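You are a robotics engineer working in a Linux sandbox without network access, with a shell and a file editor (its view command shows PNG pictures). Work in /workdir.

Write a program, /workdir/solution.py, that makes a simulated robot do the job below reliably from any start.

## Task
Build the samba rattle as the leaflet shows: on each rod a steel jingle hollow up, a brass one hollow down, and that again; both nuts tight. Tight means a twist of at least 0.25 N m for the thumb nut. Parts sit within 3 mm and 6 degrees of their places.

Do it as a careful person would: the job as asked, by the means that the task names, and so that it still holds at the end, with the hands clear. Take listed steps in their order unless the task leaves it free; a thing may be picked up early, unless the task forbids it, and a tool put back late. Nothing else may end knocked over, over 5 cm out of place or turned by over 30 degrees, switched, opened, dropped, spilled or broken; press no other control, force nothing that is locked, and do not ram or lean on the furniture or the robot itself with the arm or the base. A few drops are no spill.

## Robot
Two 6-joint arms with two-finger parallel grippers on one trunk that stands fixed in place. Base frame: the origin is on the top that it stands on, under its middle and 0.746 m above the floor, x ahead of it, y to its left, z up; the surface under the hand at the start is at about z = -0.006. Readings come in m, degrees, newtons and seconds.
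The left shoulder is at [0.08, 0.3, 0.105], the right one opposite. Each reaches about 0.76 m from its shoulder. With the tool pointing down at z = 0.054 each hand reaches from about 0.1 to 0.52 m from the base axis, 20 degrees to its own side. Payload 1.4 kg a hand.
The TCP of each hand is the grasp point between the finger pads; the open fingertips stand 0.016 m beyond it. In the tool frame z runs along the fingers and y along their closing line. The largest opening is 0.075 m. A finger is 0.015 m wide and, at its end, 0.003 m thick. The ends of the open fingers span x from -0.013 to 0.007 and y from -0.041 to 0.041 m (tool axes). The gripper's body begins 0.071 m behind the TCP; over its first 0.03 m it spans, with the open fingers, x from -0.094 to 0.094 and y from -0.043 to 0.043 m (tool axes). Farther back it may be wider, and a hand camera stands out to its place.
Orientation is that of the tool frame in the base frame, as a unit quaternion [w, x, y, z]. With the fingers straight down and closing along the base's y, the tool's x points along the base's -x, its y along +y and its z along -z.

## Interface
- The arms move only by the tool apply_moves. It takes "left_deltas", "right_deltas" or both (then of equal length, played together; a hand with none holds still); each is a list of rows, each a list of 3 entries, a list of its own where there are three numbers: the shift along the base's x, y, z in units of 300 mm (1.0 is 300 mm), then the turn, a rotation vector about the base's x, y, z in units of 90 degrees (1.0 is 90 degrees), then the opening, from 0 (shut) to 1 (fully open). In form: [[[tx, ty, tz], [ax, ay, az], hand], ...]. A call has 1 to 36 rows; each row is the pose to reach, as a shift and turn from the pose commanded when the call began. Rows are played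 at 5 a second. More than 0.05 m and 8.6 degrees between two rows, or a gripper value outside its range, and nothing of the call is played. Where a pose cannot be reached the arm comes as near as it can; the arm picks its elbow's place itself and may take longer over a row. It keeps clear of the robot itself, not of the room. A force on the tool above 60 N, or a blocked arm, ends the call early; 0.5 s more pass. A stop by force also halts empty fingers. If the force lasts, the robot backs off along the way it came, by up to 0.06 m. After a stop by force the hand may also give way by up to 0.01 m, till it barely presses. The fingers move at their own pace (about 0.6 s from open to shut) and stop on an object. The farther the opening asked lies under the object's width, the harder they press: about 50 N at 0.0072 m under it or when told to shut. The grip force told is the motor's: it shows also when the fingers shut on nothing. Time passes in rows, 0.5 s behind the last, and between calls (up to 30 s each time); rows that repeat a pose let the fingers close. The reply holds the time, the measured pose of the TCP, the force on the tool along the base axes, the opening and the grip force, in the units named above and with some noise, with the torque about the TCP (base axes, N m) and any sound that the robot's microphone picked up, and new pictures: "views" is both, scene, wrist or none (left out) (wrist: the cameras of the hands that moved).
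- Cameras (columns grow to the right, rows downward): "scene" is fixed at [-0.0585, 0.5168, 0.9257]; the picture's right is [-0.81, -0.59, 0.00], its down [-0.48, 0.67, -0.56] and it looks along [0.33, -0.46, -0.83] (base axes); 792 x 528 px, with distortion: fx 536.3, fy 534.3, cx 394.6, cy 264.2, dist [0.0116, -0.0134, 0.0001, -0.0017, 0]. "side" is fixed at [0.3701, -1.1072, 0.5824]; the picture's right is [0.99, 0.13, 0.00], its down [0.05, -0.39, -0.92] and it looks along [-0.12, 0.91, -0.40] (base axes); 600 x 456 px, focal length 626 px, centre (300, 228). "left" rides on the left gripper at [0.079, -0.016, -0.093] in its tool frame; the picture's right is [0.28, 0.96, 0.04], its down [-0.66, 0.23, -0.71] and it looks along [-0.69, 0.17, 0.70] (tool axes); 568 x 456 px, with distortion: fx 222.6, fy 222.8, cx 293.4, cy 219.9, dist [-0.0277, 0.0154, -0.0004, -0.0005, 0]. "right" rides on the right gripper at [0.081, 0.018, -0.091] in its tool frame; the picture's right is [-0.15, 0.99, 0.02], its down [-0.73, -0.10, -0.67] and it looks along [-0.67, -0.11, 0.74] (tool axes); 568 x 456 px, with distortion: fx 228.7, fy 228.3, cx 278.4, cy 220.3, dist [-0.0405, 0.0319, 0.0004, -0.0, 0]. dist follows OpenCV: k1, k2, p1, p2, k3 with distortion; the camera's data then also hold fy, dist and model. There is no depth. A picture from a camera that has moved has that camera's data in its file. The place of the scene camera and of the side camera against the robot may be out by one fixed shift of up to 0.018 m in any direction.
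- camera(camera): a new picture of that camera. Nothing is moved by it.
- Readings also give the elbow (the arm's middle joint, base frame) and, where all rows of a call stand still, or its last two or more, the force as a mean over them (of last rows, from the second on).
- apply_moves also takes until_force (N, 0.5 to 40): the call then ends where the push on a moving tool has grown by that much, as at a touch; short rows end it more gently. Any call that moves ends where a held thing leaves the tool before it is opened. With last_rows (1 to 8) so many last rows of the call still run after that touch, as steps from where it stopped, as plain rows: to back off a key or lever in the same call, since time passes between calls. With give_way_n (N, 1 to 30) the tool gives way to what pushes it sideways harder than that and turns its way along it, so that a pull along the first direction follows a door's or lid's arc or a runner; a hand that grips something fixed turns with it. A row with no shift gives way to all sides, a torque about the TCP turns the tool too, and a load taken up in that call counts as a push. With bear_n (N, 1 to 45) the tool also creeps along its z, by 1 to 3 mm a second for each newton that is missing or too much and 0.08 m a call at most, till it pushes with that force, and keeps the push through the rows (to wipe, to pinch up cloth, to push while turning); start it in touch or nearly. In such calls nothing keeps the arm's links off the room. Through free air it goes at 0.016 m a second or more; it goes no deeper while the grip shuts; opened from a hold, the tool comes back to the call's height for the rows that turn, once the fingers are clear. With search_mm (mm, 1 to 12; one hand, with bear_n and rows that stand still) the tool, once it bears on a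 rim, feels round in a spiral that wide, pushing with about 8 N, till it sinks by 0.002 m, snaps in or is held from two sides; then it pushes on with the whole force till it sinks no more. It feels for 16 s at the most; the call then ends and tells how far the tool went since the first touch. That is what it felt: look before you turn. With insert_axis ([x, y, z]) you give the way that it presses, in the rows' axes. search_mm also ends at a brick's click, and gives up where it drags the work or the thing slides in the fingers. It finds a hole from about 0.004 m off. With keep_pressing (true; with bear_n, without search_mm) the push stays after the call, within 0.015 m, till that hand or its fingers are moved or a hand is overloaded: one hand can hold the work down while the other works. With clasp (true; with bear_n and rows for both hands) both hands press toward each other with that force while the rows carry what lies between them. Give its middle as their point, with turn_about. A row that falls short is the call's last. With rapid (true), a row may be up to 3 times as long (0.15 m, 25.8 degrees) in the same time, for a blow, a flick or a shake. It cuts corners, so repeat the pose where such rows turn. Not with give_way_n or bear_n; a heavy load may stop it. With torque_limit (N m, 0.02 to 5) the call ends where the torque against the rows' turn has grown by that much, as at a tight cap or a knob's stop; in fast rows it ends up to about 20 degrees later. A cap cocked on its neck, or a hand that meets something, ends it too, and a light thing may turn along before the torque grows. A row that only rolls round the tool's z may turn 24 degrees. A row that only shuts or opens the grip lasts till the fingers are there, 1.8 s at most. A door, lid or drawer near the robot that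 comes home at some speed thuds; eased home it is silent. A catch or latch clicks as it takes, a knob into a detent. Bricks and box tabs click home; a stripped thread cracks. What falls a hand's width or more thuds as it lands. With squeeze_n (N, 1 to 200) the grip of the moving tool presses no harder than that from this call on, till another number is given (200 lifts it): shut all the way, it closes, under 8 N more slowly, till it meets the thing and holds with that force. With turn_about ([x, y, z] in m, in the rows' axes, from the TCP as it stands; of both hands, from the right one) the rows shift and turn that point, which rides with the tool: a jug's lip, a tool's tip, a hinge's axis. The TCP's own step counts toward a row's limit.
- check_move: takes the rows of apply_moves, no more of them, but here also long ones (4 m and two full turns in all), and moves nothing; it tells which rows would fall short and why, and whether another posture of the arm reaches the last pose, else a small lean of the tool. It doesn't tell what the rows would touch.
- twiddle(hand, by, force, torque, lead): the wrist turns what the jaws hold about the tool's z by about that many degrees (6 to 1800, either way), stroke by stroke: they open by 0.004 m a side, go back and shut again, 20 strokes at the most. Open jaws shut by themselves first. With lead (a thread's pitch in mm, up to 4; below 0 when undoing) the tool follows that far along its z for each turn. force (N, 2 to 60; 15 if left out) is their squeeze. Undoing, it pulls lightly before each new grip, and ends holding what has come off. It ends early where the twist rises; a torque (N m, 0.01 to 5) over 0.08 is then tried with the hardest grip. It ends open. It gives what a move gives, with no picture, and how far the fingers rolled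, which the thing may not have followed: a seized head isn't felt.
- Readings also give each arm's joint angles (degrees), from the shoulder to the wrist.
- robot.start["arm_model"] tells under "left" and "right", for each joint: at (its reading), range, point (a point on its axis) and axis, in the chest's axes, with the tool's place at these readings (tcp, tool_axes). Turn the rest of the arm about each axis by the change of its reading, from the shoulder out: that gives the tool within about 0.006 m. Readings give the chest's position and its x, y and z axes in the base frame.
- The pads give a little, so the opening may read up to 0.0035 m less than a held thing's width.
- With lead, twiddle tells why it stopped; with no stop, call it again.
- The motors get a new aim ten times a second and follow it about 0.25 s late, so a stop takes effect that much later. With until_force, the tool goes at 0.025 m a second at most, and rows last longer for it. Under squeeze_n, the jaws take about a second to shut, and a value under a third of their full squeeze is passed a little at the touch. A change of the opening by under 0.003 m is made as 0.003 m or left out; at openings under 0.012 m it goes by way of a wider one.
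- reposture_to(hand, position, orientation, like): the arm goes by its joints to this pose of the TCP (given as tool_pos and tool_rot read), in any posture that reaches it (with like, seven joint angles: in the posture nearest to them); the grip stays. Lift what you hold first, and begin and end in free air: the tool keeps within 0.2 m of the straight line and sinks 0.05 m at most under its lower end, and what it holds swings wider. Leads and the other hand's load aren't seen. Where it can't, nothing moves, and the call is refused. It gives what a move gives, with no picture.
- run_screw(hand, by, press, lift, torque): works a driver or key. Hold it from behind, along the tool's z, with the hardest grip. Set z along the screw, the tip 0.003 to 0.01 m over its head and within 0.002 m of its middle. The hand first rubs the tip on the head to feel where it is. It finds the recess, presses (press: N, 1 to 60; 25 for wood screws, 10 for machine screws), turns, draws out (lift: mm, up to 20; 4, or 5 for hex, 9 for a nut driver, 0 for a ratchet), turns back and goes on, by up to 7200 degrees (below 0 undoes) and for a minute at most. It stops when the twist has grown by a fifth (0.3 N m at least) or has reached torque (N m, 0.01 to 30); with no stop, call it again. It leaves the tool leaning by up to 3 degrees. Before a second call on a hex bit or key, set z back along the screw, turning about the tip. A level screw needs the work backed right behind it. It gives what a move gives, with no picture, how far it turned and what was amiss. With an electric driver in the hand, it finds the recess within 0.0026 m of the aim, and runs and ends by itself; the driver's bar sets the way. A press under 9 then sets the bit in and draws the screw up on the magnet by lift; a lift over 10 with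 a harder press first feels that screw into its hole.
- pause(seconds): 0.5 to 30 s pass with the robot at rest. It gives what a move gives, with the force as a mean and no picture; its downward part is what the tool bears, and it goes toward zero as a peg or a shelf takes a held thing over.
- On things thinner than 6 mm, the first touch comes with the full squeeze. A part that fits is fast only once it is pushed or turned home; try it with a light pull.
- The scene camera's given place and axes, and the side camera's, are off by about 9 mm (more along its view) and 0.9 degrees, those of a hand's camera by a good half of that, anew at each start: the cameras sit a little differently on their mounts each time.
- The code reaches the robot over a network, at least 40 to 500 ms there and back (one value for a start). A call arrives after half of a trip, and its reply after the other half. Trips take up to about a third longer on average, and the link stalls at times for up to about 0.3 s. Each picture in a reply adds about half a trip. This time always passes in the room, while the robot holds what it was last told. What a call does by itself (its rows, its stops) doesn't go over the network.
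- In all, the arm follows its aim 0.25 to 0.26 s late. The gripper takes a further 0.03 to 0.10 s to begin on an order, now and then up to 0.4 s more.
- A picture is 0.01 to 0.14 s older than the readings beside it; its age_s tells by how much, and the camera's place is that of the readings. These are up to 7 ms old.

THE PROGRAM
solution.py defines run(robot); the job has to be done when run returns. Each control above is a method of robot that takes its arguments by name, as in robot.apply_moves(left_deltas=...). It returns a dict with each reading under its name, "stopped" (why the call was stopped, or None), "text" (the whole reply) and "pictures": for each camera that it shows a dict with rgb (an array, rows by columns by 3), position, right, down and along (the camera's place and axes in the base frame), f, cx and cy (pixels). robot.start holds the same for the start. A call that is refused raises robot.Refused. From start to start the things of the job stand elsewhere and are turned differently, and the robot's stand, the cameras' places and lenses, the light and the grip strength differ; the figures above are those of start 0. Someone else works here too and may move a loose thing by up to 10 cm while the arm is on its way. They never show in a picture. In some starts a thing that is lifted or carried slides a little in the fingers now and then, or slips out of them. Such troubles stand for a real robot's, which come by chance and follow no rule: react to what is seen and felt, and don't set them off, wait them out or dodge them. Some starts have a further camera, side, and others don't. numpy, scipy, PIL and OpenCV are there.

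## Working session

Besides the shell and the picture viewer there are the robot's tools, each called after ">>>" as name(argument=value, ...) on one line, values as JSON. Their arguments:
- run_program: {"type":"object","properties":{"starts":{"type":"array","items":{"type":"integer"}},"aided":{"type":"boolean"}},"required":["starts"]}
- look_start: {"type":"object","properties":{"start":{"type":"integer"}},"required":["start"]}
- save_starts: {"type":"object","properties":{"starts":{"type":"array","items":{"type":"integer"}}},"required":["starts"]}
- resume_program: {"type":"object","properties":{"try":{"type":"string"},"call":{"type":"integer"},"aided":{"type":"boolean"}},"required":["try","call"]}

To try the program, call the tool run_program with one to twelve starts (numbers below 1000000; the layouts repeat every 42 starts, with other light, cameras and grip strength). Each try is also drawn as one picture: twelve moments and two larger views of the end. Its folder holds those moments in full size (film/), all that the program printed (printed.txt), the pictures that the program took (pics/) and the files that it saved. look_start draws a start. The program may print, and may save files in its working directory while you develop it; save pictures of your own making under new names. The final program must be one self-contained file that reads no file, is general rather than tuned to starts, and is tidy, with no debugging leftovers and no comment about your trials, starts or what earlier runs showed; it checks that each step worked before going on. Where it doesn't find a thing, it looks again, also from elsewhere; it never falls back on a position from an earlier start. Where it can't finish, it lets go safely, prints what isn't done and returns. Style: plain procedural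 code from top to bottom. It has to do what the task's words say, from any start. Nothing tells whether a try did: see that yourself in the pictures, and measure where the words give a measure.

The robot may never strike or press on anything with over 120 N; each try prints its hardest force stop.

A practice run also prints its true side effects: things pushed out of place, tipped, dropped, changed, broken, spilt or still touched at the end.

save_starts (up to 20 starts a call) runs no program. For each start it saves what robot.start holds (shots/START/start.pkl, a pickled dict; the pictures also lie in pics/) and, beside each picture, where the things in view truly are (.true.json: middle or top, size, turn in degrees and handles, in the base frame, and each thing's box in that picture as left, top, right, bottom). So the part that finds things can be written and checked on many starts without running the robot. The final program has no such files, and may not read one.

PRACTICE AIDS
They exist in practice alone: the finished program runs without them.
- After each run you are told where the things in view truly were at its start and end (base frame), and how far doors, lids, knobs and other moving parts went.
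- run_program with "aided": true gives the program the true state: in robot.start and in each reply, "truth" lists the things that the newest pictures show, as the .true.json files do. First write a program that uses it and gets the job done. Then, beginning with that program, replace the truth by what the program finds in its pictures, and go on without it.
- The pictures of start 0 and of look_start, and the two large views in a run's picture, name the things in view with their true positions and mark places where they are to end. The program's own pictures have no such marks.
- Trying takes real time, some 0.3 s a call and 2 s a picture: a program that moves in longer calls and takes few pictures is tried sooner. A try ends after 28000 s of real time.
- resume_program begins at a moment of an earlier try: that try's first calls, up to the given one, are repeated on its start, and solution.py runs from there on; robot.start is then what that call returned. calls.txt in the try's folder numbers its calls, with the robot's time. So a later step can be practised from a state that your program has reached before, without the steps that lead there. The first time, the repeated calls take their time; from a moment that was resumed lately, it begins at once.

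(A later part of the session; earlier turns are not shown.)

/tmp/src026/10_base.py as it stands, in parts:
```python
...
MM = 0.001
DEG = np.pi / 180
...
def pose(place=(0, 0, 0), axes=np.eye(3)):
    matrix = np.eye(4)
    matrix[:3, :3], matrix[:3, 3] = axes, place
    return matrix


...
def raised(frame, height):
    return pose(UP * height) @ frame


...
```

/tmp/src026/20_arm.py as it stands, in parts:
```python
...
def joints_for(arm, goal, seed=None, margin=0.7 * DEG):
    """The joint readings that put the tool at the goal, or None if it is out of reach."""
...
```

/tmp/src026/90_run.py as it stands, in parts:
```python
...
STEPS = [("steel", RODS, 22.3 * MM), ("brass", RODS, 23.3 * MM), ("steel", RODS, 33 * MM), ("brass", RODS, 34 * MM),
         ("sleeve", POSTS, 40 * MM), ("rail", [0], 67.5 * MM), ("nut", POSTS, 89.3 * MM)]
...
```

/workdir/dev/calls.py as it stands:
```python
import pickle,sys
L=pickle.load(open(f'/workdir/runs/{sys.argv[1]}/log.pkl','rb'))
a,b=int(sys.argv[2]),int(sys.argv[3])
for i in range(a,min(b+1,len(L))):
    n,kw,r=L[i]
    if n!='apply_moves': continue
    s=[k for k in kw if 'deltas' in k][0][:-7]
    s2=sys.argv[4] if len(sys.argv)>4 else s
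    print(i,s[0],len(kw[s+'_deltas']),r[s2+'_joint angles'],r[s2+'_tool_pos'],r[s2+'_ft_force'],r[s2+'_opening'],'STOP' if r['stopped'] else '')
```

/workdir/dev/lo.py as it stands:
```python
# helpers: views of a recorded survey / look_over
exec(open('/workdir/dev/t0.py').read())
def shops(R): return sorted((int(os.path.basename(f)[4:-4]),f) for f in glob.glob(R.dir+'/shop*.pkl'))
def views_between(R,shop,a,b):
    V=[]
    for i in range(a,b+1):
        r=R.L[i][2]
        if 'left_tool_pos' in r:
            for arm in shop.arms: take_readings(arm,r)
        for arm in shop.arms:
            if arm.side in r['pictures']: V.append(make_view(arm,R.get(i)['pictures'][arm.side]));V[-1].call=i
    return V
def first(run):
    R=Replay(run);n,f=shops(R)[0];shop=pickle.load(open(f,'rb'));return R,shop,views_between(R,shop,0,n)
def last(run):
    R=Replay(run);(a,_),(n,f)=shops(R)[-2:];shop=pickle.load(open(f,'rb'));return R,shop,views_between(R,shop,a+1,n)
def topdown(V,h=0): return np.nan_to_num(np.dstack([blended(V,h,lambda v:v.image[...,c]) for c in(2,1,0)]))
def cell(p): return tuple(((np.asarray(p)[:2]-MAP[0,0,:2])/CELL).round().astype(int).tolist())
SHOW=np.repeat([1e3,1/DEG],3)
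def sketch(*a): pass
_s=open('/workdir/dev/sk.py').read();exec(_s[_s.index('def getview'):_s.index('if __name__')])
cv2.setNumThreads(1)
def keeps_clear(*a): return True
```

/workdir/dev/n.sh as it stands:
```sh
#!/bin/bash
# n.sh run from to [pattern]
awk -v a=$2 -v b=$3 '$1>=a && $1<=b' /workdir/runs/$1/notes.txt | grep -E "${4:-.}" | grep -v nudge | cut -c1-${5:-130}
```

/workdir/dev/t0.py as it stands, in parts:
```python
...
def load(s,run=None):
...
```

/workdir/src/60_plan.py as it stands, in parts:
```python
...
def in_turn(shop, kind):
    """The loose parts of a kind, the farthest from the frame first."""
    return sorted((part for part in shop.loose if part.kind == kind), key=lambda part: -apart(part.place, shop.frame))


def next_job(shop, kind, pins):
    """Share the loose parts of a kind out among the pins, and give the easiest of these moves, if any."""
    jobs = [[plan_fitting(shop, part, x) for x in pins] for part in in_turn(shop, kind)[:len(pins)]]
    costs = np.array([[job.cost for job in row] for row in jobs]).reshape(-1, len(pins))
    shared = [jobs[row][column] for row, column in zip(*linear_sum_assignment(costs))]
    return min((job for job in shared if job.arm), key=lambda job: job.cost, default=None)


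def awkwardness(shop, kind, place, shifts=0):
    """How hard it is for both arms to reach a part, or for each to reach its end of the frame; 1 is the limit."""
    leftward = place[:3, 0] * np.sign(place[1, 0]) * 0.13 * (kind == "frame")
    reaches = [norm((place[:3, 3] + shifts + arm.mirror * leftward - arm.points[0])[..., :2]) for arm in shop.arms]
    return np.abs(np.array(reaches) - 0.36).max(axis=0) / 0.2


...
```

```bash
cd /workdir && awk '$1>=1534 && $1<=1590' runs/026_start128/notes.txt | grep -E "nudge|miss|sunk" | tr -s ' ' | cut -c1-150; cat dev/lag.py | head -30
```

```text
1534 miss [ 3.86 -5.93 -5.41] -0.0
1536 nudge [-0. 0.61 0. 0.28 -0.17 0. ] [ 0.01 0.6 0.19 0.7 -0.37 0.03] [-0.18 0.9 -0.27 -0.73 0.34 -0.36]
1537 nudge [-0. -0. 0. -0.53 0.18 0. ] [ 0.02 0.09 -0.12 -0.45 0.08 0.01] [-0.16 0.81 -0.24 -0.81 0.45 -0.32]
1538 nudge [-0. -0. 0. -0. 0.19 0. ] [-0.01 0.03 0.01 0.13 0.03 -0.01] [-0.15 0.73 -0.22 -0.73 0.6 -0.29]
1539 nudge [ 0. -0. 0. -0.12 0.19 0. ] [ 0.02 -0.01 0.03 0.02 0.19 -0.05] [-0.13 0.66 -0.2 -0.87 0.6 -0.26]
1540 nudge [-0. -0. 0. -0.16 -0. 0. ] [ 0.08 -0.03 0.05 -0.03 0. 0.03] [-0.12 0.59 -0.18 -0.9 0.54 -0.24]
1541 nudge [-0. -0. 0. -0.2 -0. 0. ] [ 0.1 0. -0.08 0.04 0. -0. ] [-0.11 0.53 -0.16 -0.9 0.48 -0.21]
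1542 nudge [ 0. -0. 0. -0.15 -0. 0. ] [-0.14 0.06 0.01 -0.34 -0.09 -0.01] [-0.1 0.48 -0.14 -0.81 0.44 -0.19]
1543 miss [-0.72 0.39 0.39] -0.0
1544 nudge [ 0. -0. 0. 0.17 -0.1 0. ] [ 0.04 -0.1 0.01 1.02 -0.34 0.04] [-0.09 0.43 -0.13 -0.8 0.39 -0.17]
1546 nudge [-0. 0. 0. -0.26 0.15 0. ] [-0.04 -0.02 0.07 -0.13 0. -0.01] [-0.07 0.21 0.23 -0.9 0.71 -0.14]
1547 nudge [-0. 0. 0. -0.19 0.15 0. ] [-0.08 0.05 -0.03 0.04 0.6 0.23] [-0.06 0.19 0.21 -0.9 0.64 -0.13]
1548 nudge [-0. 0. 0. -0.16 -0.39 0. ] [ 0.19 -0.05 0.55 -0.51 -0.39 0.06] [-0.06 0.17 0.19 -0.81 0.57 -0.11]
1549 nudge [-0. -0.31 0. -0.14 -0.12 0. ] [ 0.02 -0.01 -0.13 0.26 -0.12 0.01] [-0.05 -0.13 0.17 -0.9 0.52 -0.1 ]
1550 nudge [ 0. -0.23 0. -0.26 0. 0. ] [ 0.04 -0.16 -0.27 0.13 0.12 0. ] [-0.05 -0.2 0.15 -0.9 0.46 -0.09]
1551 nudge [-0. 0. 0. -0.18 0. 0. ] [-0.02 -0.21 0.52 -0.6 -0.01 0.01] [-0.04 -0.18 0.14 -0.81 0.42 -0.08]
1552 miss [ 0.56 -0.52 0.72] -0.0
1553 nudge [-0. -0. 0. -0.16 0. 0. ] [ 0.09 0.05 0.2 -0.13 -0.01 -0. ] [-0.04 -0.16 0.12 -0.84 0.38 -0.07]
1554 nudge [ 0. -0.21 0. -0.19 0. 0. ] [ 0.01 -0.37 -0.02 0.05 -0. 0. ] [-0.03 -0.14 0.11 -0.9 0.34 -0.07]
1555 nudge [ 0. 0. 0. -0.18 0.1 0. ] [-0.02 -0.24 0.42 -0.43 0.13 0.21] [-0.03 -0.13 0.1 -0.81 0.31 -0.06]
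1556 nudge [ 0. 0. 0. -0.13 0. 0. ] [ 0.06 0.01 0.01 -0.01 -0.02 0.02] [-0.03 -0.12 0.09 -0.9 0.28 -0.05]
1557 nudge [ 0. 0. 0. -0.13 0.14 0. ] [-0.09 -0.04 0.1 -0.07 -0.07 -0.03] [-0.02 -0.1 0.08 -0.9 0.49 -0.05]
1558 nudge [-0. 0. 0. -0.14 0.14 0. ] [ 0.07 0.05 -0.06 0.01 0.38 0.28] [-0.02 -0.09 0.07 -0.9 0.44 -0.04]
1559 nudge [ 0. 0. 0. -0.09 -0.08 0. ] [ 0.02 -0.03 0.03 -0.04 -0.41 0.02] [-0.02 -0.08 0.06 -0.9 0.4 -0.04]
1560 nudge [ 0. 0. 0. -0.09 0.22 0. ] [ 0.04 0.09 -0.07 -0.08 0.42 0.28] [-0.02 -0.08 0.06 -0.9 0.36 -0.04]
1561 miss [-0.07 0.18 -0.26] -0.0
1563 sunk [ 1.16 0.25 -1.82] [-1.0, 1.6, 2.8]
1565 miss [ 1.85 -0.45 -1.41] -0.0
1566 nudge [ 0. 0.2 0. -0.33 0.36 0. ] [-0.12 -0.03 0.24 -0.33 0.02 -0.01] [-0.02 0.15 0.05 -0.9 0.7 -0.03]
1567 nudge [-0. 0. 0. -0.23 0.35 0. ] [ 0.04 0.02 -0.1 -0.22 0.73 0.2 ] [-0.01 0.13 0.05 -0.9 0.63 -0.03]
1568 nudge [ 0. 0. 0. 0.07 -0.33 0. ] [ 0.01 -0.02 0.08 0.29 -0.45 -0.02] [-0.01 0.12 0.04 -0.81 0.57 -0.03]
1569 nudge [-0. 0. 0. -0.24 -0. 0. ] [-0.02 0.03 0.06 -0.24 0.06 0.24] [-0.01 0.11 0.04 -0.8 0.51 -0.02]
1570 nudge [-0. 0. 0. -0.08 0. 0. ] [ 0.01 -0.01 -0.02 -0. -0. 0. ] [-0.01 0.1 0.03 -0.89 0.46 -0.02]
1571 miss [-0.03 0.09 -0.88] -0.0
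1573 sunk [ 2.08 -0.19 -1.72] [-2.6, 2.4, 0.7]
1575 miss [ 0.6 -1.11 0.79] -0.0
1576 nudge [ 0. -0. 0. -0.27 -0. 0. ] [ 0.02 0.01 0.08 -0.13 0.11 0.01] [-0.01 0.09 0.03 -0.9 0.41 -0.02]
1577 nudge [ 0. -0.16 0. -0.24 -0.08 0. ] [ 0. -0.01 -0.11 -0.09 -0.49 -0.02] [-0.01 -0.06 0.03 -0.9 0.37 -0.02]
1578 nudge [ 0. -0. 0. -0.06 0.28 0. ] [-0. 0.02 0.04 -0.26 0.18 0.2 ] [-0.01 -0.06 0.03 -0.81 0.47 -0.02]
1579 nudge [ 0. -0.14 0. 0.17 0.26 0. ] [-0.08 -0.34 0.28 0.69 0.01 0.13] [-0.01 -0.05 0.02 -0.73 0.73 -0.01]
1582 nudge [ 0. 0. 0. -0.29 -0.15 0. ] [ 0.01 0. -0.07 -0.35 -0.2 0.01] [-0.01 0.64 -0.13 -0.84 0.53 -0.04]
1583 nudge [0. 0. 0. 0.11 0. 0. ] [0.03 0.09 0.21 0.43 0.11 0.3 ] [-0. 0.57 -0.11 -0.75 0.48 -0.04]
1584 miss [ 1.58 -1.41 0.53] -0.0
1585 nudge [ 0. -0. 0. -0.45 0.11 0. ] [ 0. -0.02 0.06 -0.15 0.13 0.21] [-0. 0.52 -0.1 -0.9 0.46 -0.03]
1586 nudge [ 0. -0. 0. -0.39 0. 0. ] [ 0.01 -0.03 -0.06 -0.42 -0.07 -0. ] [-0. 0.46 -0.09 -0.87 0.41 -0.03]
1587 miss [0.13 0.5 0.68] -0.0
1589 sunk [ 2.09 0.6 -1.8 ] [-1.1, 4.1, 2.2]
exec(open('/workdir/dev/t0.py').read())
def ikc(a,T,q):
    for _ in range(8): q=q+np.linalg.lstsq(jacobian(a,q),step_between(chain(a,q)[0],T),rcond=1e-4)[0]
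    return q
def lags(run,side):
    R=Replay(run);a=make_arm(R,side);C=chain(a,a.joints)[0];out=[]
    for i,(n,kw,r) in enumerate(R.L):
        if n=='apply_moves' and side+'_deltas' in kw:
            q0=a.joints;take_readings(a,r);row=kw[side+'_deltas'][-1]
            if r['stopped'] or 'out of reach' in r['text']: C=chain(a,a.joints)[0];out.append(None);continue
            C=nudged(C,np.r_[np.array(row[0])*.3,np.array(row[1])*np.pi/2])
            out.append((i,a.joints/DEG,(a.joints-q0)/DEG,(ikc(a,C,a.joints)-a.joints)/DEG,norm((chain(a,a.joints)[0][:3,3]-a.points[0])[:2]),r[side+'_ft_force']))
    return out
if __name__=='__main__':
  for run in sys.argv[1:]:
    for side in('left','right'):
        L=lags(run,side);nres=sum(l is None for l in L)
        if nres: L=L[:L.index(None)]
        d=np.array([l[2] for l in L]);g=np.array([l[3] for l in L])
        up=[np.median(g[d[:,j]>3,j]) for j in range(6)];dn=[np.median(g[d[:,j]<-3,j]) for j in range(6)]
        print(run,side,len(L),nres,'mid',(np.array(up)+dn)/2,'half',(np.array(up)-dn)/2)
```

```bash
cd /workdir && python3 dev/lag.py 026_start{127,128,129,131,135,136,137,138,139,141} 2>&1 | tr -s ' ' | cut -c1-150; python3 - <<'E'
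import glob,re,numpy as np,pickle
np.set_printoptions(precision=2,suppress=True,linewidth=200)
for f in sorted(glob.glob('/workdir/runs/026*/notes.txt')):
    L=pickle.load(open(f.replace('notes.txt','log.pkl'),'rb'))
    D={'left':[],'right':[]}
    for l in open(f):
        if ' nudge ' in l:
            D['left' if 'left_deltas' in L[int(l.split()[0])][1] else 'right'].append([np.array(x.split(),float) for x in re.findall(r'\[(.*?)\]',l)])
    for s,d in D.items():
        d=np.array(d);print(f[-13:-10],s[0],len(d),'drag',d[:,2].mean(0),'rms err',np.sqrt(((d[:,1]-d[:,0])**2).mean(0)))
E
```

```text
026_start127 left 324 1 mid [-0.1 -0.24 0.12 -0.05 -0. -0.06] half [0.2 0.49 0.47 0.44 0.41 0.46]
026_start127 right 348 1 mid [-0.07 0.02 0.02 -0.41 0.09 0.01] half [0.16 0.52 0.56 0.22 0.41 0.34]
026_start128 left 541 1 mid [-0.05 0.03 -0.04 -0.01 -0.08 -0.07] half [0.23 0.45 0.55 0.39 0.54 0.34]
026_start128 right 498 1 mid [ 0.09 0.28 0.13 -0.2 -0.02 -0.02] half [0.25 0.78 0.58 0.51 0.37 0.36]
026_start129 left 349 1 mid [-0.05 -0.13 -0.01 -0.03 0.03 -0.1 ] half [0.21 0.35 0.53 0.28 0.42 0.44]
026_start129 right 384 1 mid [ 0.07 0.35 0.07 -0.06 -0.05 0.1 ] half [0.32 0.61 0.49 0.34 0.38 0.47]
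026_start131 left 411 1 mid [ 0.02 -0.06 0.04 -0.07 0.09 -0.08] half [0.28 0.43 0.37 0.29 0.45 0.45]
026_start131 right 323 1 mid [-0.06 0.83 0.72 -2.66 0.43 0.27] half [ 0.29 -0.15 0.16 1.51 0.46 0.43]
026_start135 left 310 1 mid [ 0.14 0.3 0.24 -0.08 -0.04 0.06] half [0.29 0.87 0.5 0.47 0.5 0.28]
026_start135 right 318 1 mid [ 0.03 -0.18 0.11 -0.07 0.04 0.14] half [0.22 0.46 0.46 0.42 0.41 0.59]
026_start136 left 216 3 mid [-0.04 -0.12 0.14 0.16 0.02 -0.1 ] half [0.28 0.49 0.43 0.33 0.37 0.47]
026_start136 right 434 2 mid [-0.01 0.05 -0.02 0.07 -0.03 -0.16] half [0.31 0.55 0.57 0.43 0.35 0.33]
026_start137 left 403 1 mid [ 0.08 0.06 0.08 -0.05 -0.03 -0.09] half [0.29 0.63 0.46 0.43 0.38 0.41]
026_start137 right 359 1 mid [ 0.07 -0.11 0.14 -0.14 0.05 0.18] half [0.13 0.41 0.42 0.21 0.45 0.65]
026_start138 left 462 1 mid [-0.11 0.24 0.21 -0.2 0.09 -0.17] half [0.31 0.69 0.48 0.38 0.49 0.32]
026_start138 right 359 1 mid [ 0.11 0.07 0.02 -0.16 -0.05 0.42] half [0.26 0.44 0.45 0.22 0.35 0.63]
026_start139 left 180 4 mid [-0.1 0.15 -0.11 0.02 -0.09 -0.04] half [0.29 0.64 0.53 0.36 0.36 0.53]
026_start139 right 578 1 mid [ 0.05 0.27 -0.09 0.06 0.02 -0.08] half [0.13 0.45 0.51 0.34 0.44 0.59]
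026_start141 left 179 2 mid [ 0.01 -0.12 -0.13 0.02 -0.11 0.07] half [0.17 0.65 0.57 0.41 0.42 0.32]
026_start141 right 157 1 mid [-0.03 -0.02 -0.09 0. -0.05 0.03] half [0.32 0.57 0.51 0.42 0.46 0.44]
127 l 71 drag [-0.04 -0.09  0.05 -0.11 -0.01  0.01] rms err [0.06 0.21 0.14 0.14 0.11 0.06]
127 r 105 drag [-0.   -0.18  0.08 -0.03  0.02 -0.04] rms err [0.07 0.23 0.2  0.27 0.13 0.06]
128 l 222 drag [ 0.06  0.23 -0.16 -0.52  0.32 -0.03] rms err [0.08 0.17 0.15 0.24 0.15 0.11]
128 r 182 drag [ 0.03 -0.27  0.16  0.04  0.22 -0.05] rms err [0.07 0.19 0.29 0.27 0.16 0.05]
129 l 95 drag [-0.02 -0.2  -0.   -0.01  0.    0.01] rms err [0.08 0.23 0.13 0.23 0.1  0.06]
129 r 86 drag [ 0.1  -0.04  0.02 -0.03  0.04 -0.01] rms err [0.07 0.18 0.12 0.18 0.14 0.06]
131 l 126 drag [-0.01 -0.1   0.06 -0.06 -0.    0.01] rms err [0.07 0.23 0.14 0.24 0.09 0.06]
131 r 100 drag [-0.01  0.11 -0.23  0.29  0.02 -0.08] rms err [0.05 0.23 0.18 0.26 0.09 0.05]
135 l 69 drag [ 0.   -0.06  0.15  0.17  0.01 -0.04] rms err [0.07 0.23 0.27 0.25 0.08 0.05]
135 r 76 drag [-0.01 -0.11  0.15 -0.14 -0.   -0.06] rms err [0.06 0.25 0.23 0.27 0.11 0.04]
136 l 66 drag [ 0.01 -0.23 -0.01  0.02 -0.01 -0.01] rms err [0.07 0.22 0.28 0.23 0.1  0.07]
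136 r 158 drag [ 0.11 -0.19  0.03  0.09  0.01  0.02] rms err [0.09 0.19 0.21 0.24 0.12 0.08]
137 l 125 drag [ 0.02 -0.2   0.21 -0.02  0.02  0.01] rms err [0.07 0.18 0.19 0.2  0.12 0.06]
137 r 129 drag [ 0.08 -0.11  0.19 -0.05  0.04  0.01] rms err [0.06 0.27 0.48 0.35 0.15 0.05]
138 l 123 drag [0.23 0.22 0.05 0.22 0.16 0.25] rms err [0.11 0.19 0.26 0.25 0.18 0.09]
138 r 123 drag [ 0.01 -0.02  0.13 -0.1  -0.12  0.02] rms err [0.06 0.2  0.2  0.31 0.16 0.04]
139 l 187 drag [ 0.05 -0.43  0.13  0.05  0.08 -0.03] rms err [0.06 0.43 0.91 0.55 0.18 0.06]
139 r 150 drag [ 0.08 -0.04 -0.    0.04  0.09  0.08] rms err [0.08 0.22 0.16 0.24 0.13 0.08]
141 l 46 drag [ 0.01  0.   -0.01 -0.05  0.02  0.03] rms err [0.06 0.17 0.22 0.18 0.08 0.04]
141 r 69 drag [ 0.05 -0.08 -0.04 -0.01  0.03 -0.09] rms err [0.06 0.21 0.17 0.21 0.11 0.05]
```

```bash
cd /workdir && cat > dev/pecks2.py <<'E'
import glob,sys,numpy as np,collections
np.set_printoptions(precision=1,suppress=True,linewidth=200)
A=collections.defaultdict(list)
for f in sorted(sum([glob.glob(f'/workdir/runs/{p}*/notes.txt') for p in sys.argv[1:]],[])):
    blk=[]
    for l in list(open(f))+['0 PLAN']:
        w=l.split()
        if len(w)>1 and w[1]=='PLAN':
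            s=np.array([x.split('[')[1].split(']')[0].split() for x in blk if ' sunk ' in x],float)
            if len(s) and 'PLAN' in blk[0]: A[blk[0].split()[2]].append((f.split('/')[-2],blk[0].split()[0],blk[0].split()[4][0],blk[0].split()[5][1:-1],s))
            blk=[]
        blk.append(l)
for k,v in A.items():
    for side in 'lr':
        ok=np.array([x[4][0] for x in v if len(x[4])==1 and x[2]==side])
        if len(ok): print(k,side,len(ok),'first ok mean',ok.mean(0),'sd',ok.std(0))
    if k in('nut','sleeve','brass'):
      for r,c,side,sl,s in v:
        if s[0,2]<1.5: print('   ',r.replace('_start','/'),c,side,sl,len(s),s[0],'->',s[-1])
E
python3 dev/pecks2.py 016 018 019 02
```

```text
steel l 100 first ok mean [ 0.4 -0.1  9. ] sd [0.4 0.4 1.6]
steel r 9 first ok mean [0.8 0.1 9.6] sd [0.4 0.4 1.2]
brass l 29 first ok mean [0.4 0.  9.4] sd [0.5 0.4 1.4]
brass r 69 first ok mean [0.1 0.1 8.9] sd [0.7 0.4 1.8]
    016/0 419 r 24 2 [-4.2 -0.  -1.1] -> [-1.2 -0.4  5. ]
    016/10 206 r 12 5 [ 0.9 -0.2 -2.4] -> [ 1.  -0.3  7.9]
    016/7 201 l 18 2 [-0.4  0.3 -3.7] -> [3.2 0.1 8.9]
    026/128 370 r 24 3 [ 0.4  0.  -2.7] -> [-1.8  0.4  7.6]
    026/128 702 r 12 2 [0.5 0.1 1.4] -> [0.4 0.3 8.3]
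    026/138 705 r 24 4 [-1.1  0.1 -3.6] -> [1.6 0.3 8.6]
sleeve l 43 first ok mean [ 0.4 -0.1  9.1] sd [0.6 0.3 1.5]
sleeve r 13 first ok mean [ 0.2 -0.1  8.8] sd [0.6 0.4 1.7]
    016/0 564 r 6 2 [-2.1  0.2 -0.4] -> [ 0.6 -0.3  6.9]
    016/7 469 r 12 5 [ 0.6  0.1 -0.5] -> [-0.7  0.1  8.1]
    019/9 92 r 24 3 [-0.6  0.5 -3.4] -> [ 0.3 -0.   5.5]
    023/22 81 l -60 7 [ 1.1 -0.8  0. ] -> [-0.2  0.1 10. ]
    026/128 905 r 6 5 [ 0.8 -0.  -0.9] -> [-0.7 -0.1  6.7]
    026/139 742 l 42 7 [-3.3 -2.7  0.7] -> [ 2.1 -1.8  0.2]
rail l 21 first ok mean [0.3 0.5 9. ] sd [0.6 0.9 1.4]
rail r 6 first ok mean [ 0.9 -0.1 10.5] sd [0.4 0.5 3.3]
nut l 34 first ok mean [0.2 0.  7.6] sd [0.8 0.4 0.8]
nut r 17 first ok mean [ 0.1 -0.1  8. ] sd [0.9 0.5 0.7]
    016/0 684 l 0 4 [-0.1  0.2 -0.5] -> [-2.3  0.3  6.5]
    016/30 800 l 0 3 [-3.9  0.1 -2.5] -> [-2.5  0.4 -2.3]
    019/9 177 r 6 4 [ 0.1  0.2 -2.2] -> [ 1.  -1.2  7.2]
    023/19 219 l -18 4 [ 0.2 -0.1 -1.1] -> [-0.1 -0.1  7.7]
    025/19 238 l -18 9 [-0.3  0.  -2.2] -> [0.4 0.4 8. ]
    026/128 1370 l 0 10 [ 0.2 -0.3 -1.6] -> [-1.2 -0.7  8.4]
    026/128 1512 l 6 13 [ 1.2  0.2 -1.8] -> [-0.2 -0.8  6.8]
    026/136 796 r 0 3 [-0.6 -0.2 -2.1] -> [-1.2  0.1  6.3]
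```

```bash
cd /workdir && dev/n.sh 026_start139 690 1200 "PLAN|TROU|LAY|back|!!" ; dev/n.sh 026_start139 754 865 "frame|miss|sunk" | head -12; python3 dev/calls.py 026_start139 755 758; python3 dev/calls.py 026_start139 788 795;  python3 dev/calls.py 026_start139 895 903; dev/n.sh 026_start128 500 1100 "PLAN|TROU|LAY|back|!!"; python3 dev/sk.py 026_start139 3 0.8 757-760 792-795 865
```

```text
712 PLAN sleeve 106 right (6, 6, 0.02)
742 PLAN sleeve -106 left (42, 42, 2.47)
758 TROUBLE the frame is not where it was
792 TROUBLE the frame is not where it was
900 !! apply_moves None ["row 1 (row 1: the arm can't take that pose from this posture; short by 0.004 m and 0.0 degrees)"]
1022 TROUBLE the hand does not get over the pin
1067 back [2.42 0.81 0.09]
1067 TROUBLE it was put back
1126 TROUBLE it is not on the frame
1126 PLAN sleeve -106 right (42, 42, 3.98)
1172 PLAN rail 0 right (0, 0, 0.23)
758 TROUBLE the frame is not where it was
789 frame [ 0.71 -1.06  0.11 -0.16  0.04  0.03] 0.61
792 TROUBLE the frame is not where it was
823 frame [ 0.35 -0.28  0.19 -0.03 -0.16  0.04] 0.61
826 frame [-0.75  0.24  1.1  -0.04  0.05 -0.05] 0.52
828 frame [-1.69  1.22  1.85 -0.01  0.29  0.27] 0.82
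828 miss [-0.8   2.12  3.86] 0.0
837 frame [ 0.46 -0.87  1.32  0.03  0.15 -0.11] 0.77
837 miss [ 0.42 -0.19 -5.46] 0.0
846 frame [ 0.21 -0.03  1.74 -0.07  0.16  0.02] 0.83
846 miss [-1.35  3.35  1.73] 0.0
855 frame [ 0.04  1.    1.99  0.26  0.1  -0.04] 0.68
755 l 6 [28.0, 29.9, 0.0, 92.2, 15.4, 87.4, -1.4] [0.5175, 0.0499, 0.0475] [-2.4, 0.4, -1.9] 0.0168 
756 l 5 [28.0, 26.3, 0.0, 75.1, 36.1, 87.4, -1.4] [0.5147, 0.0503, 0.1452] [-0.4, 0.4, -1.4] 0.0168 
757 l 13 [64.6, 42.2, 0.0, 46.5, 47.2, 87.2, -1.5] [0.3013, -0.2235, 0.1633] [-3.6, 7.7, -4.1] 0.0168 
789 r 4 [-20.3, -16.0, 0.0, 104.3, 85.0, 90.5, -0.1] [0.2233, -0.3619, 0.1819] [-0.7, 0.6, -2.3] 0.0749 
790 l 15 [27.6, 19.1, 0.0, 65.1, 72.4, 100.8, 13.9] [0.4239, 0.1331, 0.2021] [-2.1, 2.7, -3.0] 0.0168 
791 l 14 [69.3, 49.7, 0.0, 33.1, 58.8, 110.0, 25.8] [0.2991, -0.2223, 0.1551] [-1.4, 4.0, -2.0] 0.0168 
794 l 14 [23.7, 16.6, 0.0, 69.4, 71.9, 99.8, 13.8] [0.421, 0.1613, 0.1972] [3.0, -3.6, 2.2] 0.0168 
795 l 14 [-18.7, -15.4, 0.0, 102.0, 86.3, 89.5, 1.6] [0.2284, 0.3547, 0.1902] [0.8, -0.6, 1.6] 0.0168 
895 l 3 [59.4, 58.3, 0.0, 22.4, 65.3, 63.9, -29.2] [0.3059, -0.2225, 0.1278] [-2.5, 3.4, -0.3] 0.0168 
896 l 2 [59.4, 60.8, 0.0, 18.0, 68.1, 63.9, -29.2] [0.3057, -0.2218, 0.1243] [-0.3, 1.3, -0.3] 0.0168 
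897 l 2 [59.4, 60.8, 0.0, 18.0, 68.0, 63.9, -29.2] [0.3058, -0.2216, 0.1244] [-1.3, 1.3, -0.3] 0.0168 
898 l 2 [59.4, 60.9, 0.0, 18.0, 68.0, 63.9, -29.1] [0.3058, -0.2218, 0.1236] [-1.2, 1.5, 0.0] 0.0168 
899 l 2 [59.4, 61.4, 0.0, 17.7, 68.0, 63.9, -29.2] [0.3058, -0.2225, 0.1205] [-0.4, -0.1, 0.4] 0.0168 
900 l 4 [59.4, 61.4, 0.0, 17.7, 68.0, 63.9, -29.1] [0.306, -0.2224, 0.1203] [-1.1, 0.6, 0.5] 0.0168 
901 l 4 [59.4, 61.2, 0.0, 18.4, 67.4, 65.2, -29.1] [0.3104, -0.222, 0.1186] [-2.2, 0.6, 0.3] 0.0168 
902 l 3 [59.6, 54.3, 0.0, 32.0, 59.8, 64.7, -29.2] [0.3057, -0.2205, 0.119] [1.8, -2.8, 1.3] 0.0168 
903 l 6 [59.5, 55.3, 0.0, 30.5, 60.1, 64.6, -29.2] [0.3078, -0.2222, 0.1176] [-3.4, 4.8, -0.1] 0.0168 
508 PLAN steel -56 left (0, 0, 0.02)
534 PLAN steel 56 left (0, 0, 0.0)
557 PLAN steel 0 left (6, 6, 0.02)
702 PLAN brass 0 right (12, 12, 0.08)
832 PLAN brass -56 right (6, 6, 0.17)
868 PLAN brass 56 right (24, 24, 0.33)
905 PLAN sleeve -106 right (6, 6, 0.02)
992 PLAN sleeve 106 left (-6, -6, 0.53)
1005 TROUBLE the hand did not get over it
1064 TROUBLE it is not on the frame
1064 PLAN sleeve 106 left (24, 24, 0.42)
1095 PLAN rail 0 right (12, 12, 4.26)
```

View /tmp/a.png

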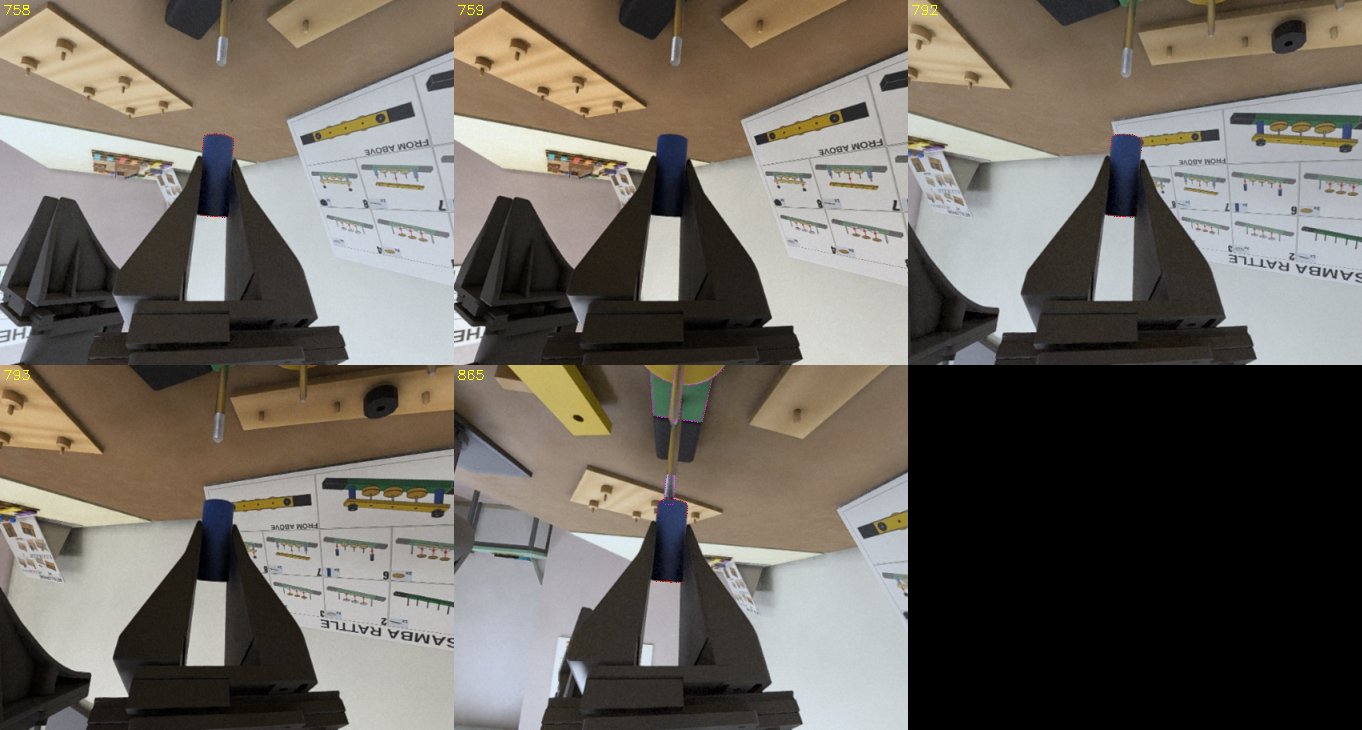

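```bash
cd /workdir && cat > dev/costs.py <<'E'
exec(open('/workdir/dev/lo.py').read())
for s in list(range(42))[int(sys.argv[1])::2] if len(sys.argv)==2 else map(int,sys.argv[2:]):
    shop=pickle.load(open(f'/workdir/dev/cache/shop{s}.pkl','rb'));o=[]
    if awkwardness(shop,'frame',shop.frame)>1: print(s,'frame move');continue
    for kind,pins,seat in STEPS:
        pins=list(pins)
        while pins:
            job=next_job(shop,kind,pins)
            if job is None: part,x=in_turn(shop,kind)[0],pins[0];o.append(kind+' none')
            else:
                part,x=job.part,job.x;q=joints_for(job.arm,raised(job.leave,job.lift))
                if job.cost-job.dbg[2]>0.6: o.append('%s %s sl%d t%.1f l%.1f j3=%d'%(kind[:2],job.arm.side[0],job.dbg[0],job.dbg[2],job.cost-job.dbg[2],q[2]/DEG))
            shop.loose=[p for p in shop.loose if p is not part];pins.remove(x);shop.built.append(SimpleNamespace(kind=kind,place=pose([x*MM,0,seat])))
    if o: print(s,' | '.join(o),flush=True)
E
(python3 dev/costs.py 0 > /tmp/c0 & python3 dev/costs.py 1 > /tmp/c1; wait); sort -n /tmp/c0 /tmp/c1
```

```text
Still running in the background as job /tmp/bash_jobs.1000/c48abd64282a (pid 10556).
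```

```bash
sort -n /tmp/c0 /tmp/c1; ps aux --sort=-%cpu | head -5 | cut -c1-150
```

```text
0 br r sl6 t0.1 l0.6 j3=47 | br r sl18 t0.2 l0.6 j3=51 | br r sl24 t0.3 l1.0 j3=37
1 br r sl18 t0.2 l0.6 j3=42
2 br r sl24 t0.3 l0.8 j3=53
4 br r sl6 t0.0 l0.7 j3=57 | br r sl12 t0.1 l0.6 j3=37 | br l sl12 t0.1 l0.8 j3=105
5 br r sl36 t0.7 l0.7 j3=49 | br r sl12 t0.1 l0.9 j3=40 | br l sl24 t0.3 l0.9 j3=106
6 br r sl-6 t0.0 l0.6 j3=47
8 br r sl18 t0.2 l0.7 j3=40 | nu r sl36 t0.8 l0.7 j3=60
10 br r sl6 t0.0 l0.6 j3=103
12 br l sl36 t0.8 l0.9 j3=115 | br l sl-6 t0.0 l0.6 j3=78 | br l sl6 t0.0 l0.6 j3=89 | sl l sl36 t0.8 l0.7 j3=113 | nu l sl36 t1.6 l0.7 j3=116
13 sl l sl42 t1.5 l1.0 j3=52
14 st l sl30 t0.5 l0.7 j3=115 | br l sl6 t0.0 l0.7 j3=98 | sl l sl42 t3.3 l1.0 j3=119
16 br r sl24 t0.3 l0.8 j3=87
17 br r sl24 t0.3 l0.6 j3=35 | br r sl6 t0.0 l0.6 j3=49 | br r sl18 t0.2 l0.6 j3=51 | br l sl24 t0.3 l1.0 j3=91 | sl l sl36 t2.4 l0.7 j3=89 | nu l sl36 t0.8 l0.7 j3=92
19 nu l sl-36 t1.8 l1.4 j3=88
20 br r sl18 t0.2 l0.6 j3=51
21 br l sl12 t0.2 l0.6 j3=122 | nu r sl36 t2.0 l0.8 j3=78
22 sl l sl-54 t0.7 l2.5 j3=100
23 br l sl6 t0.0 l0.6 j3=96 | br l sl24 t0.4 l0.8 j3=108 | nu l sl-42 t1.6 l1.6 j3=93 | nu l sl36 t2.6 l0.7 j3=112
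24 br r sl0 t0.1 l0.6 j3=55 | br r sl18 t0.2 l0.8 j3=38
25 br l sl6 t0.0 l0.7 j3=113 | br l sl18 t0.2 l0.6 j3=116
26 ra l sl-24 t13.3 l0.8 j3=118
27 br l sl30 t0.6 l0.8 j3=122 | br l sl18 t0.2 l0.6 j3=114 | br l sl18 t0.3 l0.6 j3=119 | br l sl18 t0.2 l0.9 j3=117
28 br r sl0 t0.0 l0.6 j3=63 | br r sl18 t0.2 l0.6 j3=47
29 frame move
30 nu r sl-54 t0.7 l2.5 j3=77
31 br r sl18 t0.2 l0.6 j3=53 | br r sl24 t0.3 l0.9 j3=37
32 br r sl6 t0.0 l0.6 j3=66 | br r sl18 t0.2 l0.6 j3=43
34 nu r sl36 t0.9 l0.8 j3=85
35 br r sl18 t0.2 l0.6 j3=55
37 br r sl18 t0.2 l0.6 j3=43
38 br r sl24 t0.3 l0.8 j3=51 | sl l sl-18 t1.2 l0.8 j3=81
39 nu l sl36 t1.1 l0.8 j3=121
41 br l sl0 t0.0 l0.7 j3=130 | nu l sl36 t0.7 l0.8 j3=136
USER       PID %CPU %MEM    VSZ   RSS TTY      STAT START   TIME COMMAND
root         1  0.5  0.3  66624 14380 ?        S<Ll 06:50   3:28 /process_api --firecracker-init --addr 0.0.0.0:2024 --max-ws-buffer-size 32768 --bloc
root      5074  0.4  0.0      0     0 ?        I    10:18   2:09 [kdamond.0]
```

```bash
cd /workdir; python3 dev/calls.py 026_start128 993 1005 | cut -c1-120;  awk '$1>=993 && $1<=1005' runs/026_start128/notes.txt | grep -E "nudge|part" | tr -s ' ' | cut -c1-150; n=$(grep "not get over the pin" runs/026_start128/notes.txt | cut -d' ' -f1); python3 dev/calls.py 026_start128 $((n-12)) $n | cut -c1-120; awk -v n=$n '$1>=n-40 && $1<=n' runs/026_start128/notes.txt | grep -E "nudge|miss" | tr -s ' ' | cut -c1-150 | tail -14
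```

```text
993 r 16 [-20.2, -15.9, 0.0, 103.9, 85.5, 90.5, -0.3] [0.2228, -0.3616, 0.1839] [2.2, -1.1, 1.4] 0.031 
994 l 15 [21.0, 31.0, 0.0, 59.5, 82.1, 96.1, -63.7] [0.4654, 0.2051, 0.1539] [-5.1, 1.1, -2.5] 0.0476 
995 l 8 [21.0, 29.9, 0.0, 78.2, 72.5, 96.5, -64.0] [0.4367, 0.2174, 0.0806] [2.5, -1.3, 0.2] 0.0476 
997 l 4 [21.1, 29.7, 0.0, 80.6, 68.3, 96.5, -63.9] [0.443, 0.2143, 0.0708] [1.6, -0.9, 0.0] 0.0307 
998 l 3 [20.9, 31.2, 0.0, 77.5, 71.4, 96.4, -63.9] [0.4434, 0.2153, 0.074] [-3.7, 1.0, -1.1] 0.0307 
999 l 3 [21.0, 32.3, 0.0, 76.4, 71.6, 96.5, -63.6] [0.4465, 0.2132, 0.0719] [-1.8, 1.0, -0.4] 0.0307 
1000 l 3 [21.1, 32.3, 0.0, 77.0, 71.4, 96.5, -63.8] [0.4447, 0.2139, 0.0693] [0.3, 0.3, 1.2] 0.0307 
1001 l 3 [20.9, 32.3, 0.0, 76.9, 71.5, 96.4, -63.8] [0.4446, 0.2149, 0.0696] [1.5, -0.4, 0.8] 0.0307 
1002 l 3 [21.1, 31.9, 0.0, 77.1, 71.3, 96.5, -63.7] [0.4447, 0.2138, 0.0714] [3.3, -2.0, 1.0] 0.0307 
1003 l 3 [21.0, 31.9, 0.0, 77.2, 71.3, 96.4, -63.8] [0.4442, 0.2145, 0.0708] [0.8, -1.0, -0.5] 0.0307 
1004 l 3 [21.2, 31.9, 0.0, 77.1, 71.4, 96.4, -63.7] [0.4438, 0.2135, 0.0712] [-0.1, 1.1, -1.6] 0.0307 
1005 l 3 [21.0, 31.9, 0.0, 77.1, 71.4, 96.4, -63.7] [0.4443, 0.2141, 0.0713] [0.7, -0.1, -0.1] 0.0307 
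996 part [ 0.06 0.24 0.49 -0.04 -0.02 -0.14] 0.79
422 r 3 [60.5, 35.1, 0.0, 69.7, 41.1, 90.0, 1.4] [0.3163, 0.1556, 0.0928] [-1.8, -3.6, 0.7] 0.0415 
423 r 3 [60.4, 35.0, 0.0, 69.7, 41.0, 90.0, 1.4] [0.317, 0.1548, 0.0931] [2.0, 2.2, 3.9] 0.0415 
424 r 3 [60.6, 35.0, 0.0, 69.9, 40.8, 90.0, 1.4] [0.3154, 0.1556, 0.0933] [0.4, 0.7, 4.4] 0.0415 
425 r 3 [60.3, 34.8, 0.0, 70.3, 40.5, 89.9, 1.4] [0.3173, 0.1544, 0.0928] [-0.4, -1.3, 3.9] 0.0415 
427 r 4 [60.6, 33.9, 0.0, 71.9, 38.9, 90.0, 1.4] [0.3158, 0.1555, 0.0936] [2.4, 3.3, 3.9] 0.0415 
428 r 3 [60.4, 33.7, 0.0, 72.4, 38.4, 89.9, 1.4] [0.3171, 0.1546, 0.0927] [-1.0, -1.8, 4.1] 0.0415 
429 r 3 [60.6, 33.8, 0.0, 72.3, 38.4, 90.0, 1.6] [0.3155, 0.1554, 0.0932] [-0.7, -1.5, 2.4] 0.0415 
430 r 3 [60.4, 33.9, 0.0, 72.1, 38.7, 90.0, 1.5] [0.3166, 0.1547, 0.093] [-1.2, -1.8, 1.4] 0.0415 
431 r 3 [60.6, 33.9, 0.0, 72.1, 38.7, 90.0, 1.6] [0.3155, 0.1556, 0.0927] [-0.3, -0.3, 2.6] 0.0415 
432 r 3 [60.4, 33.9, 0.0, 72.1, 38.7, 90.0, 1.6] [0.3166, 0.1548, 0.0929] [-0.8, -0.6, 3.9] 0.0415 
433 r 3 [60.5, 34.0, 0.0, 71.8, 39.0, 90.0, 1.5] [0.3158, 0.1554, 0.093] [-0.5, -0.1, 2.2] 0.0415 
434 r 3 [60.4, 34.0, 0.0, 71.8, 39.0, 89.9, 1.5] [0.3171, 0.1547, 0.093] [0.0, -0.4, 1.3] 0.0415 
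404 nudge [ 0. 0.84 0. -0.38 -0.32 0. ] [-0.02 0.13 0.4 -0.73 -0.4 -0.02] [-0.02 0.22 0.32 0.06 0.02 -0.01]
405 nudge [ 0. 0.57 0. -0.06 -0. 0. ] [ 0.08 0.48 -0.01 -0.3 0.18 0.1 ] [-0.02 0.31 0.29 0.05 0.02 -0.01]
406 nudge [-0. 0. 0. 0.22 0. 0. ] [ 0. -0.01 0.04 0.03 -0. 0. ] [-0.02 0.28 0.26 0.24 0.02 -0.01]
407 nudge [-0. 0. 0. 0.18 0. 0. ] [-0.01 0. -0.03 0.29 -0.05 0.01] [-0.02 0.25 0.23 0.22 0.01 -0.01]
408 miss [ 1.64 2.61 -4.38] 0.0
410 nudge [0. 0.21 0. 0.59 0. 0. ] [ 0.16 0.05 -0.11 0.12 0.06 0.07] [-0.01 0.38 0.19 0.66 0.01 -0.01]
411 nudge [-0. 0.21 0. 0.62 0. 0. ] [-0.11 0.34 -0.6 0.67 -0.15 0.01] [-0.01 0.35 0.21 0.61 0.01 -0.01]
412 nudge [-0. 0.19 0. 0.54 0.1 0. ] [ 0.01 0.16 -0.37 0.45 0.1 -0.11] [-0.01 0.37 0.19 0.71 0.01 -0.01]
413 nudge [-0. 0.22 0. 0.46 0.1 0. ] [-0. -0.01 -0. 0. -0. 0. ] [-0.01 0.6 0.17 0.9 0.12 -0.01]
414 nudge [0. 0.22 0. 0.46 0.1 0. ] [-0. 0. 0.01 0.01 0.04 0.11] [-0.01 0.82 0.15 0.9 0.18 -0. ]
415 nudge [0. 0.22 0. 0.43 0.08 0. ] [ 0.05 0.19 -0.34 0.35 0.08 -0.02] [-0.01 0.84 0.14 0.9 0.19 -0. ]
416 nudge [-0. 0.21 0. 0.42 0. 0. ] [-0.07 0.29 -0.49 0.43 -0.22 -0.1 ] [-0.01 0.76 0.12 0.89 0.17 -0. ]
417 miss [-1.77 -2.55 -2.79] 0.0
426 miss [-1.86 -2.74 -2.45] 0.0
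```

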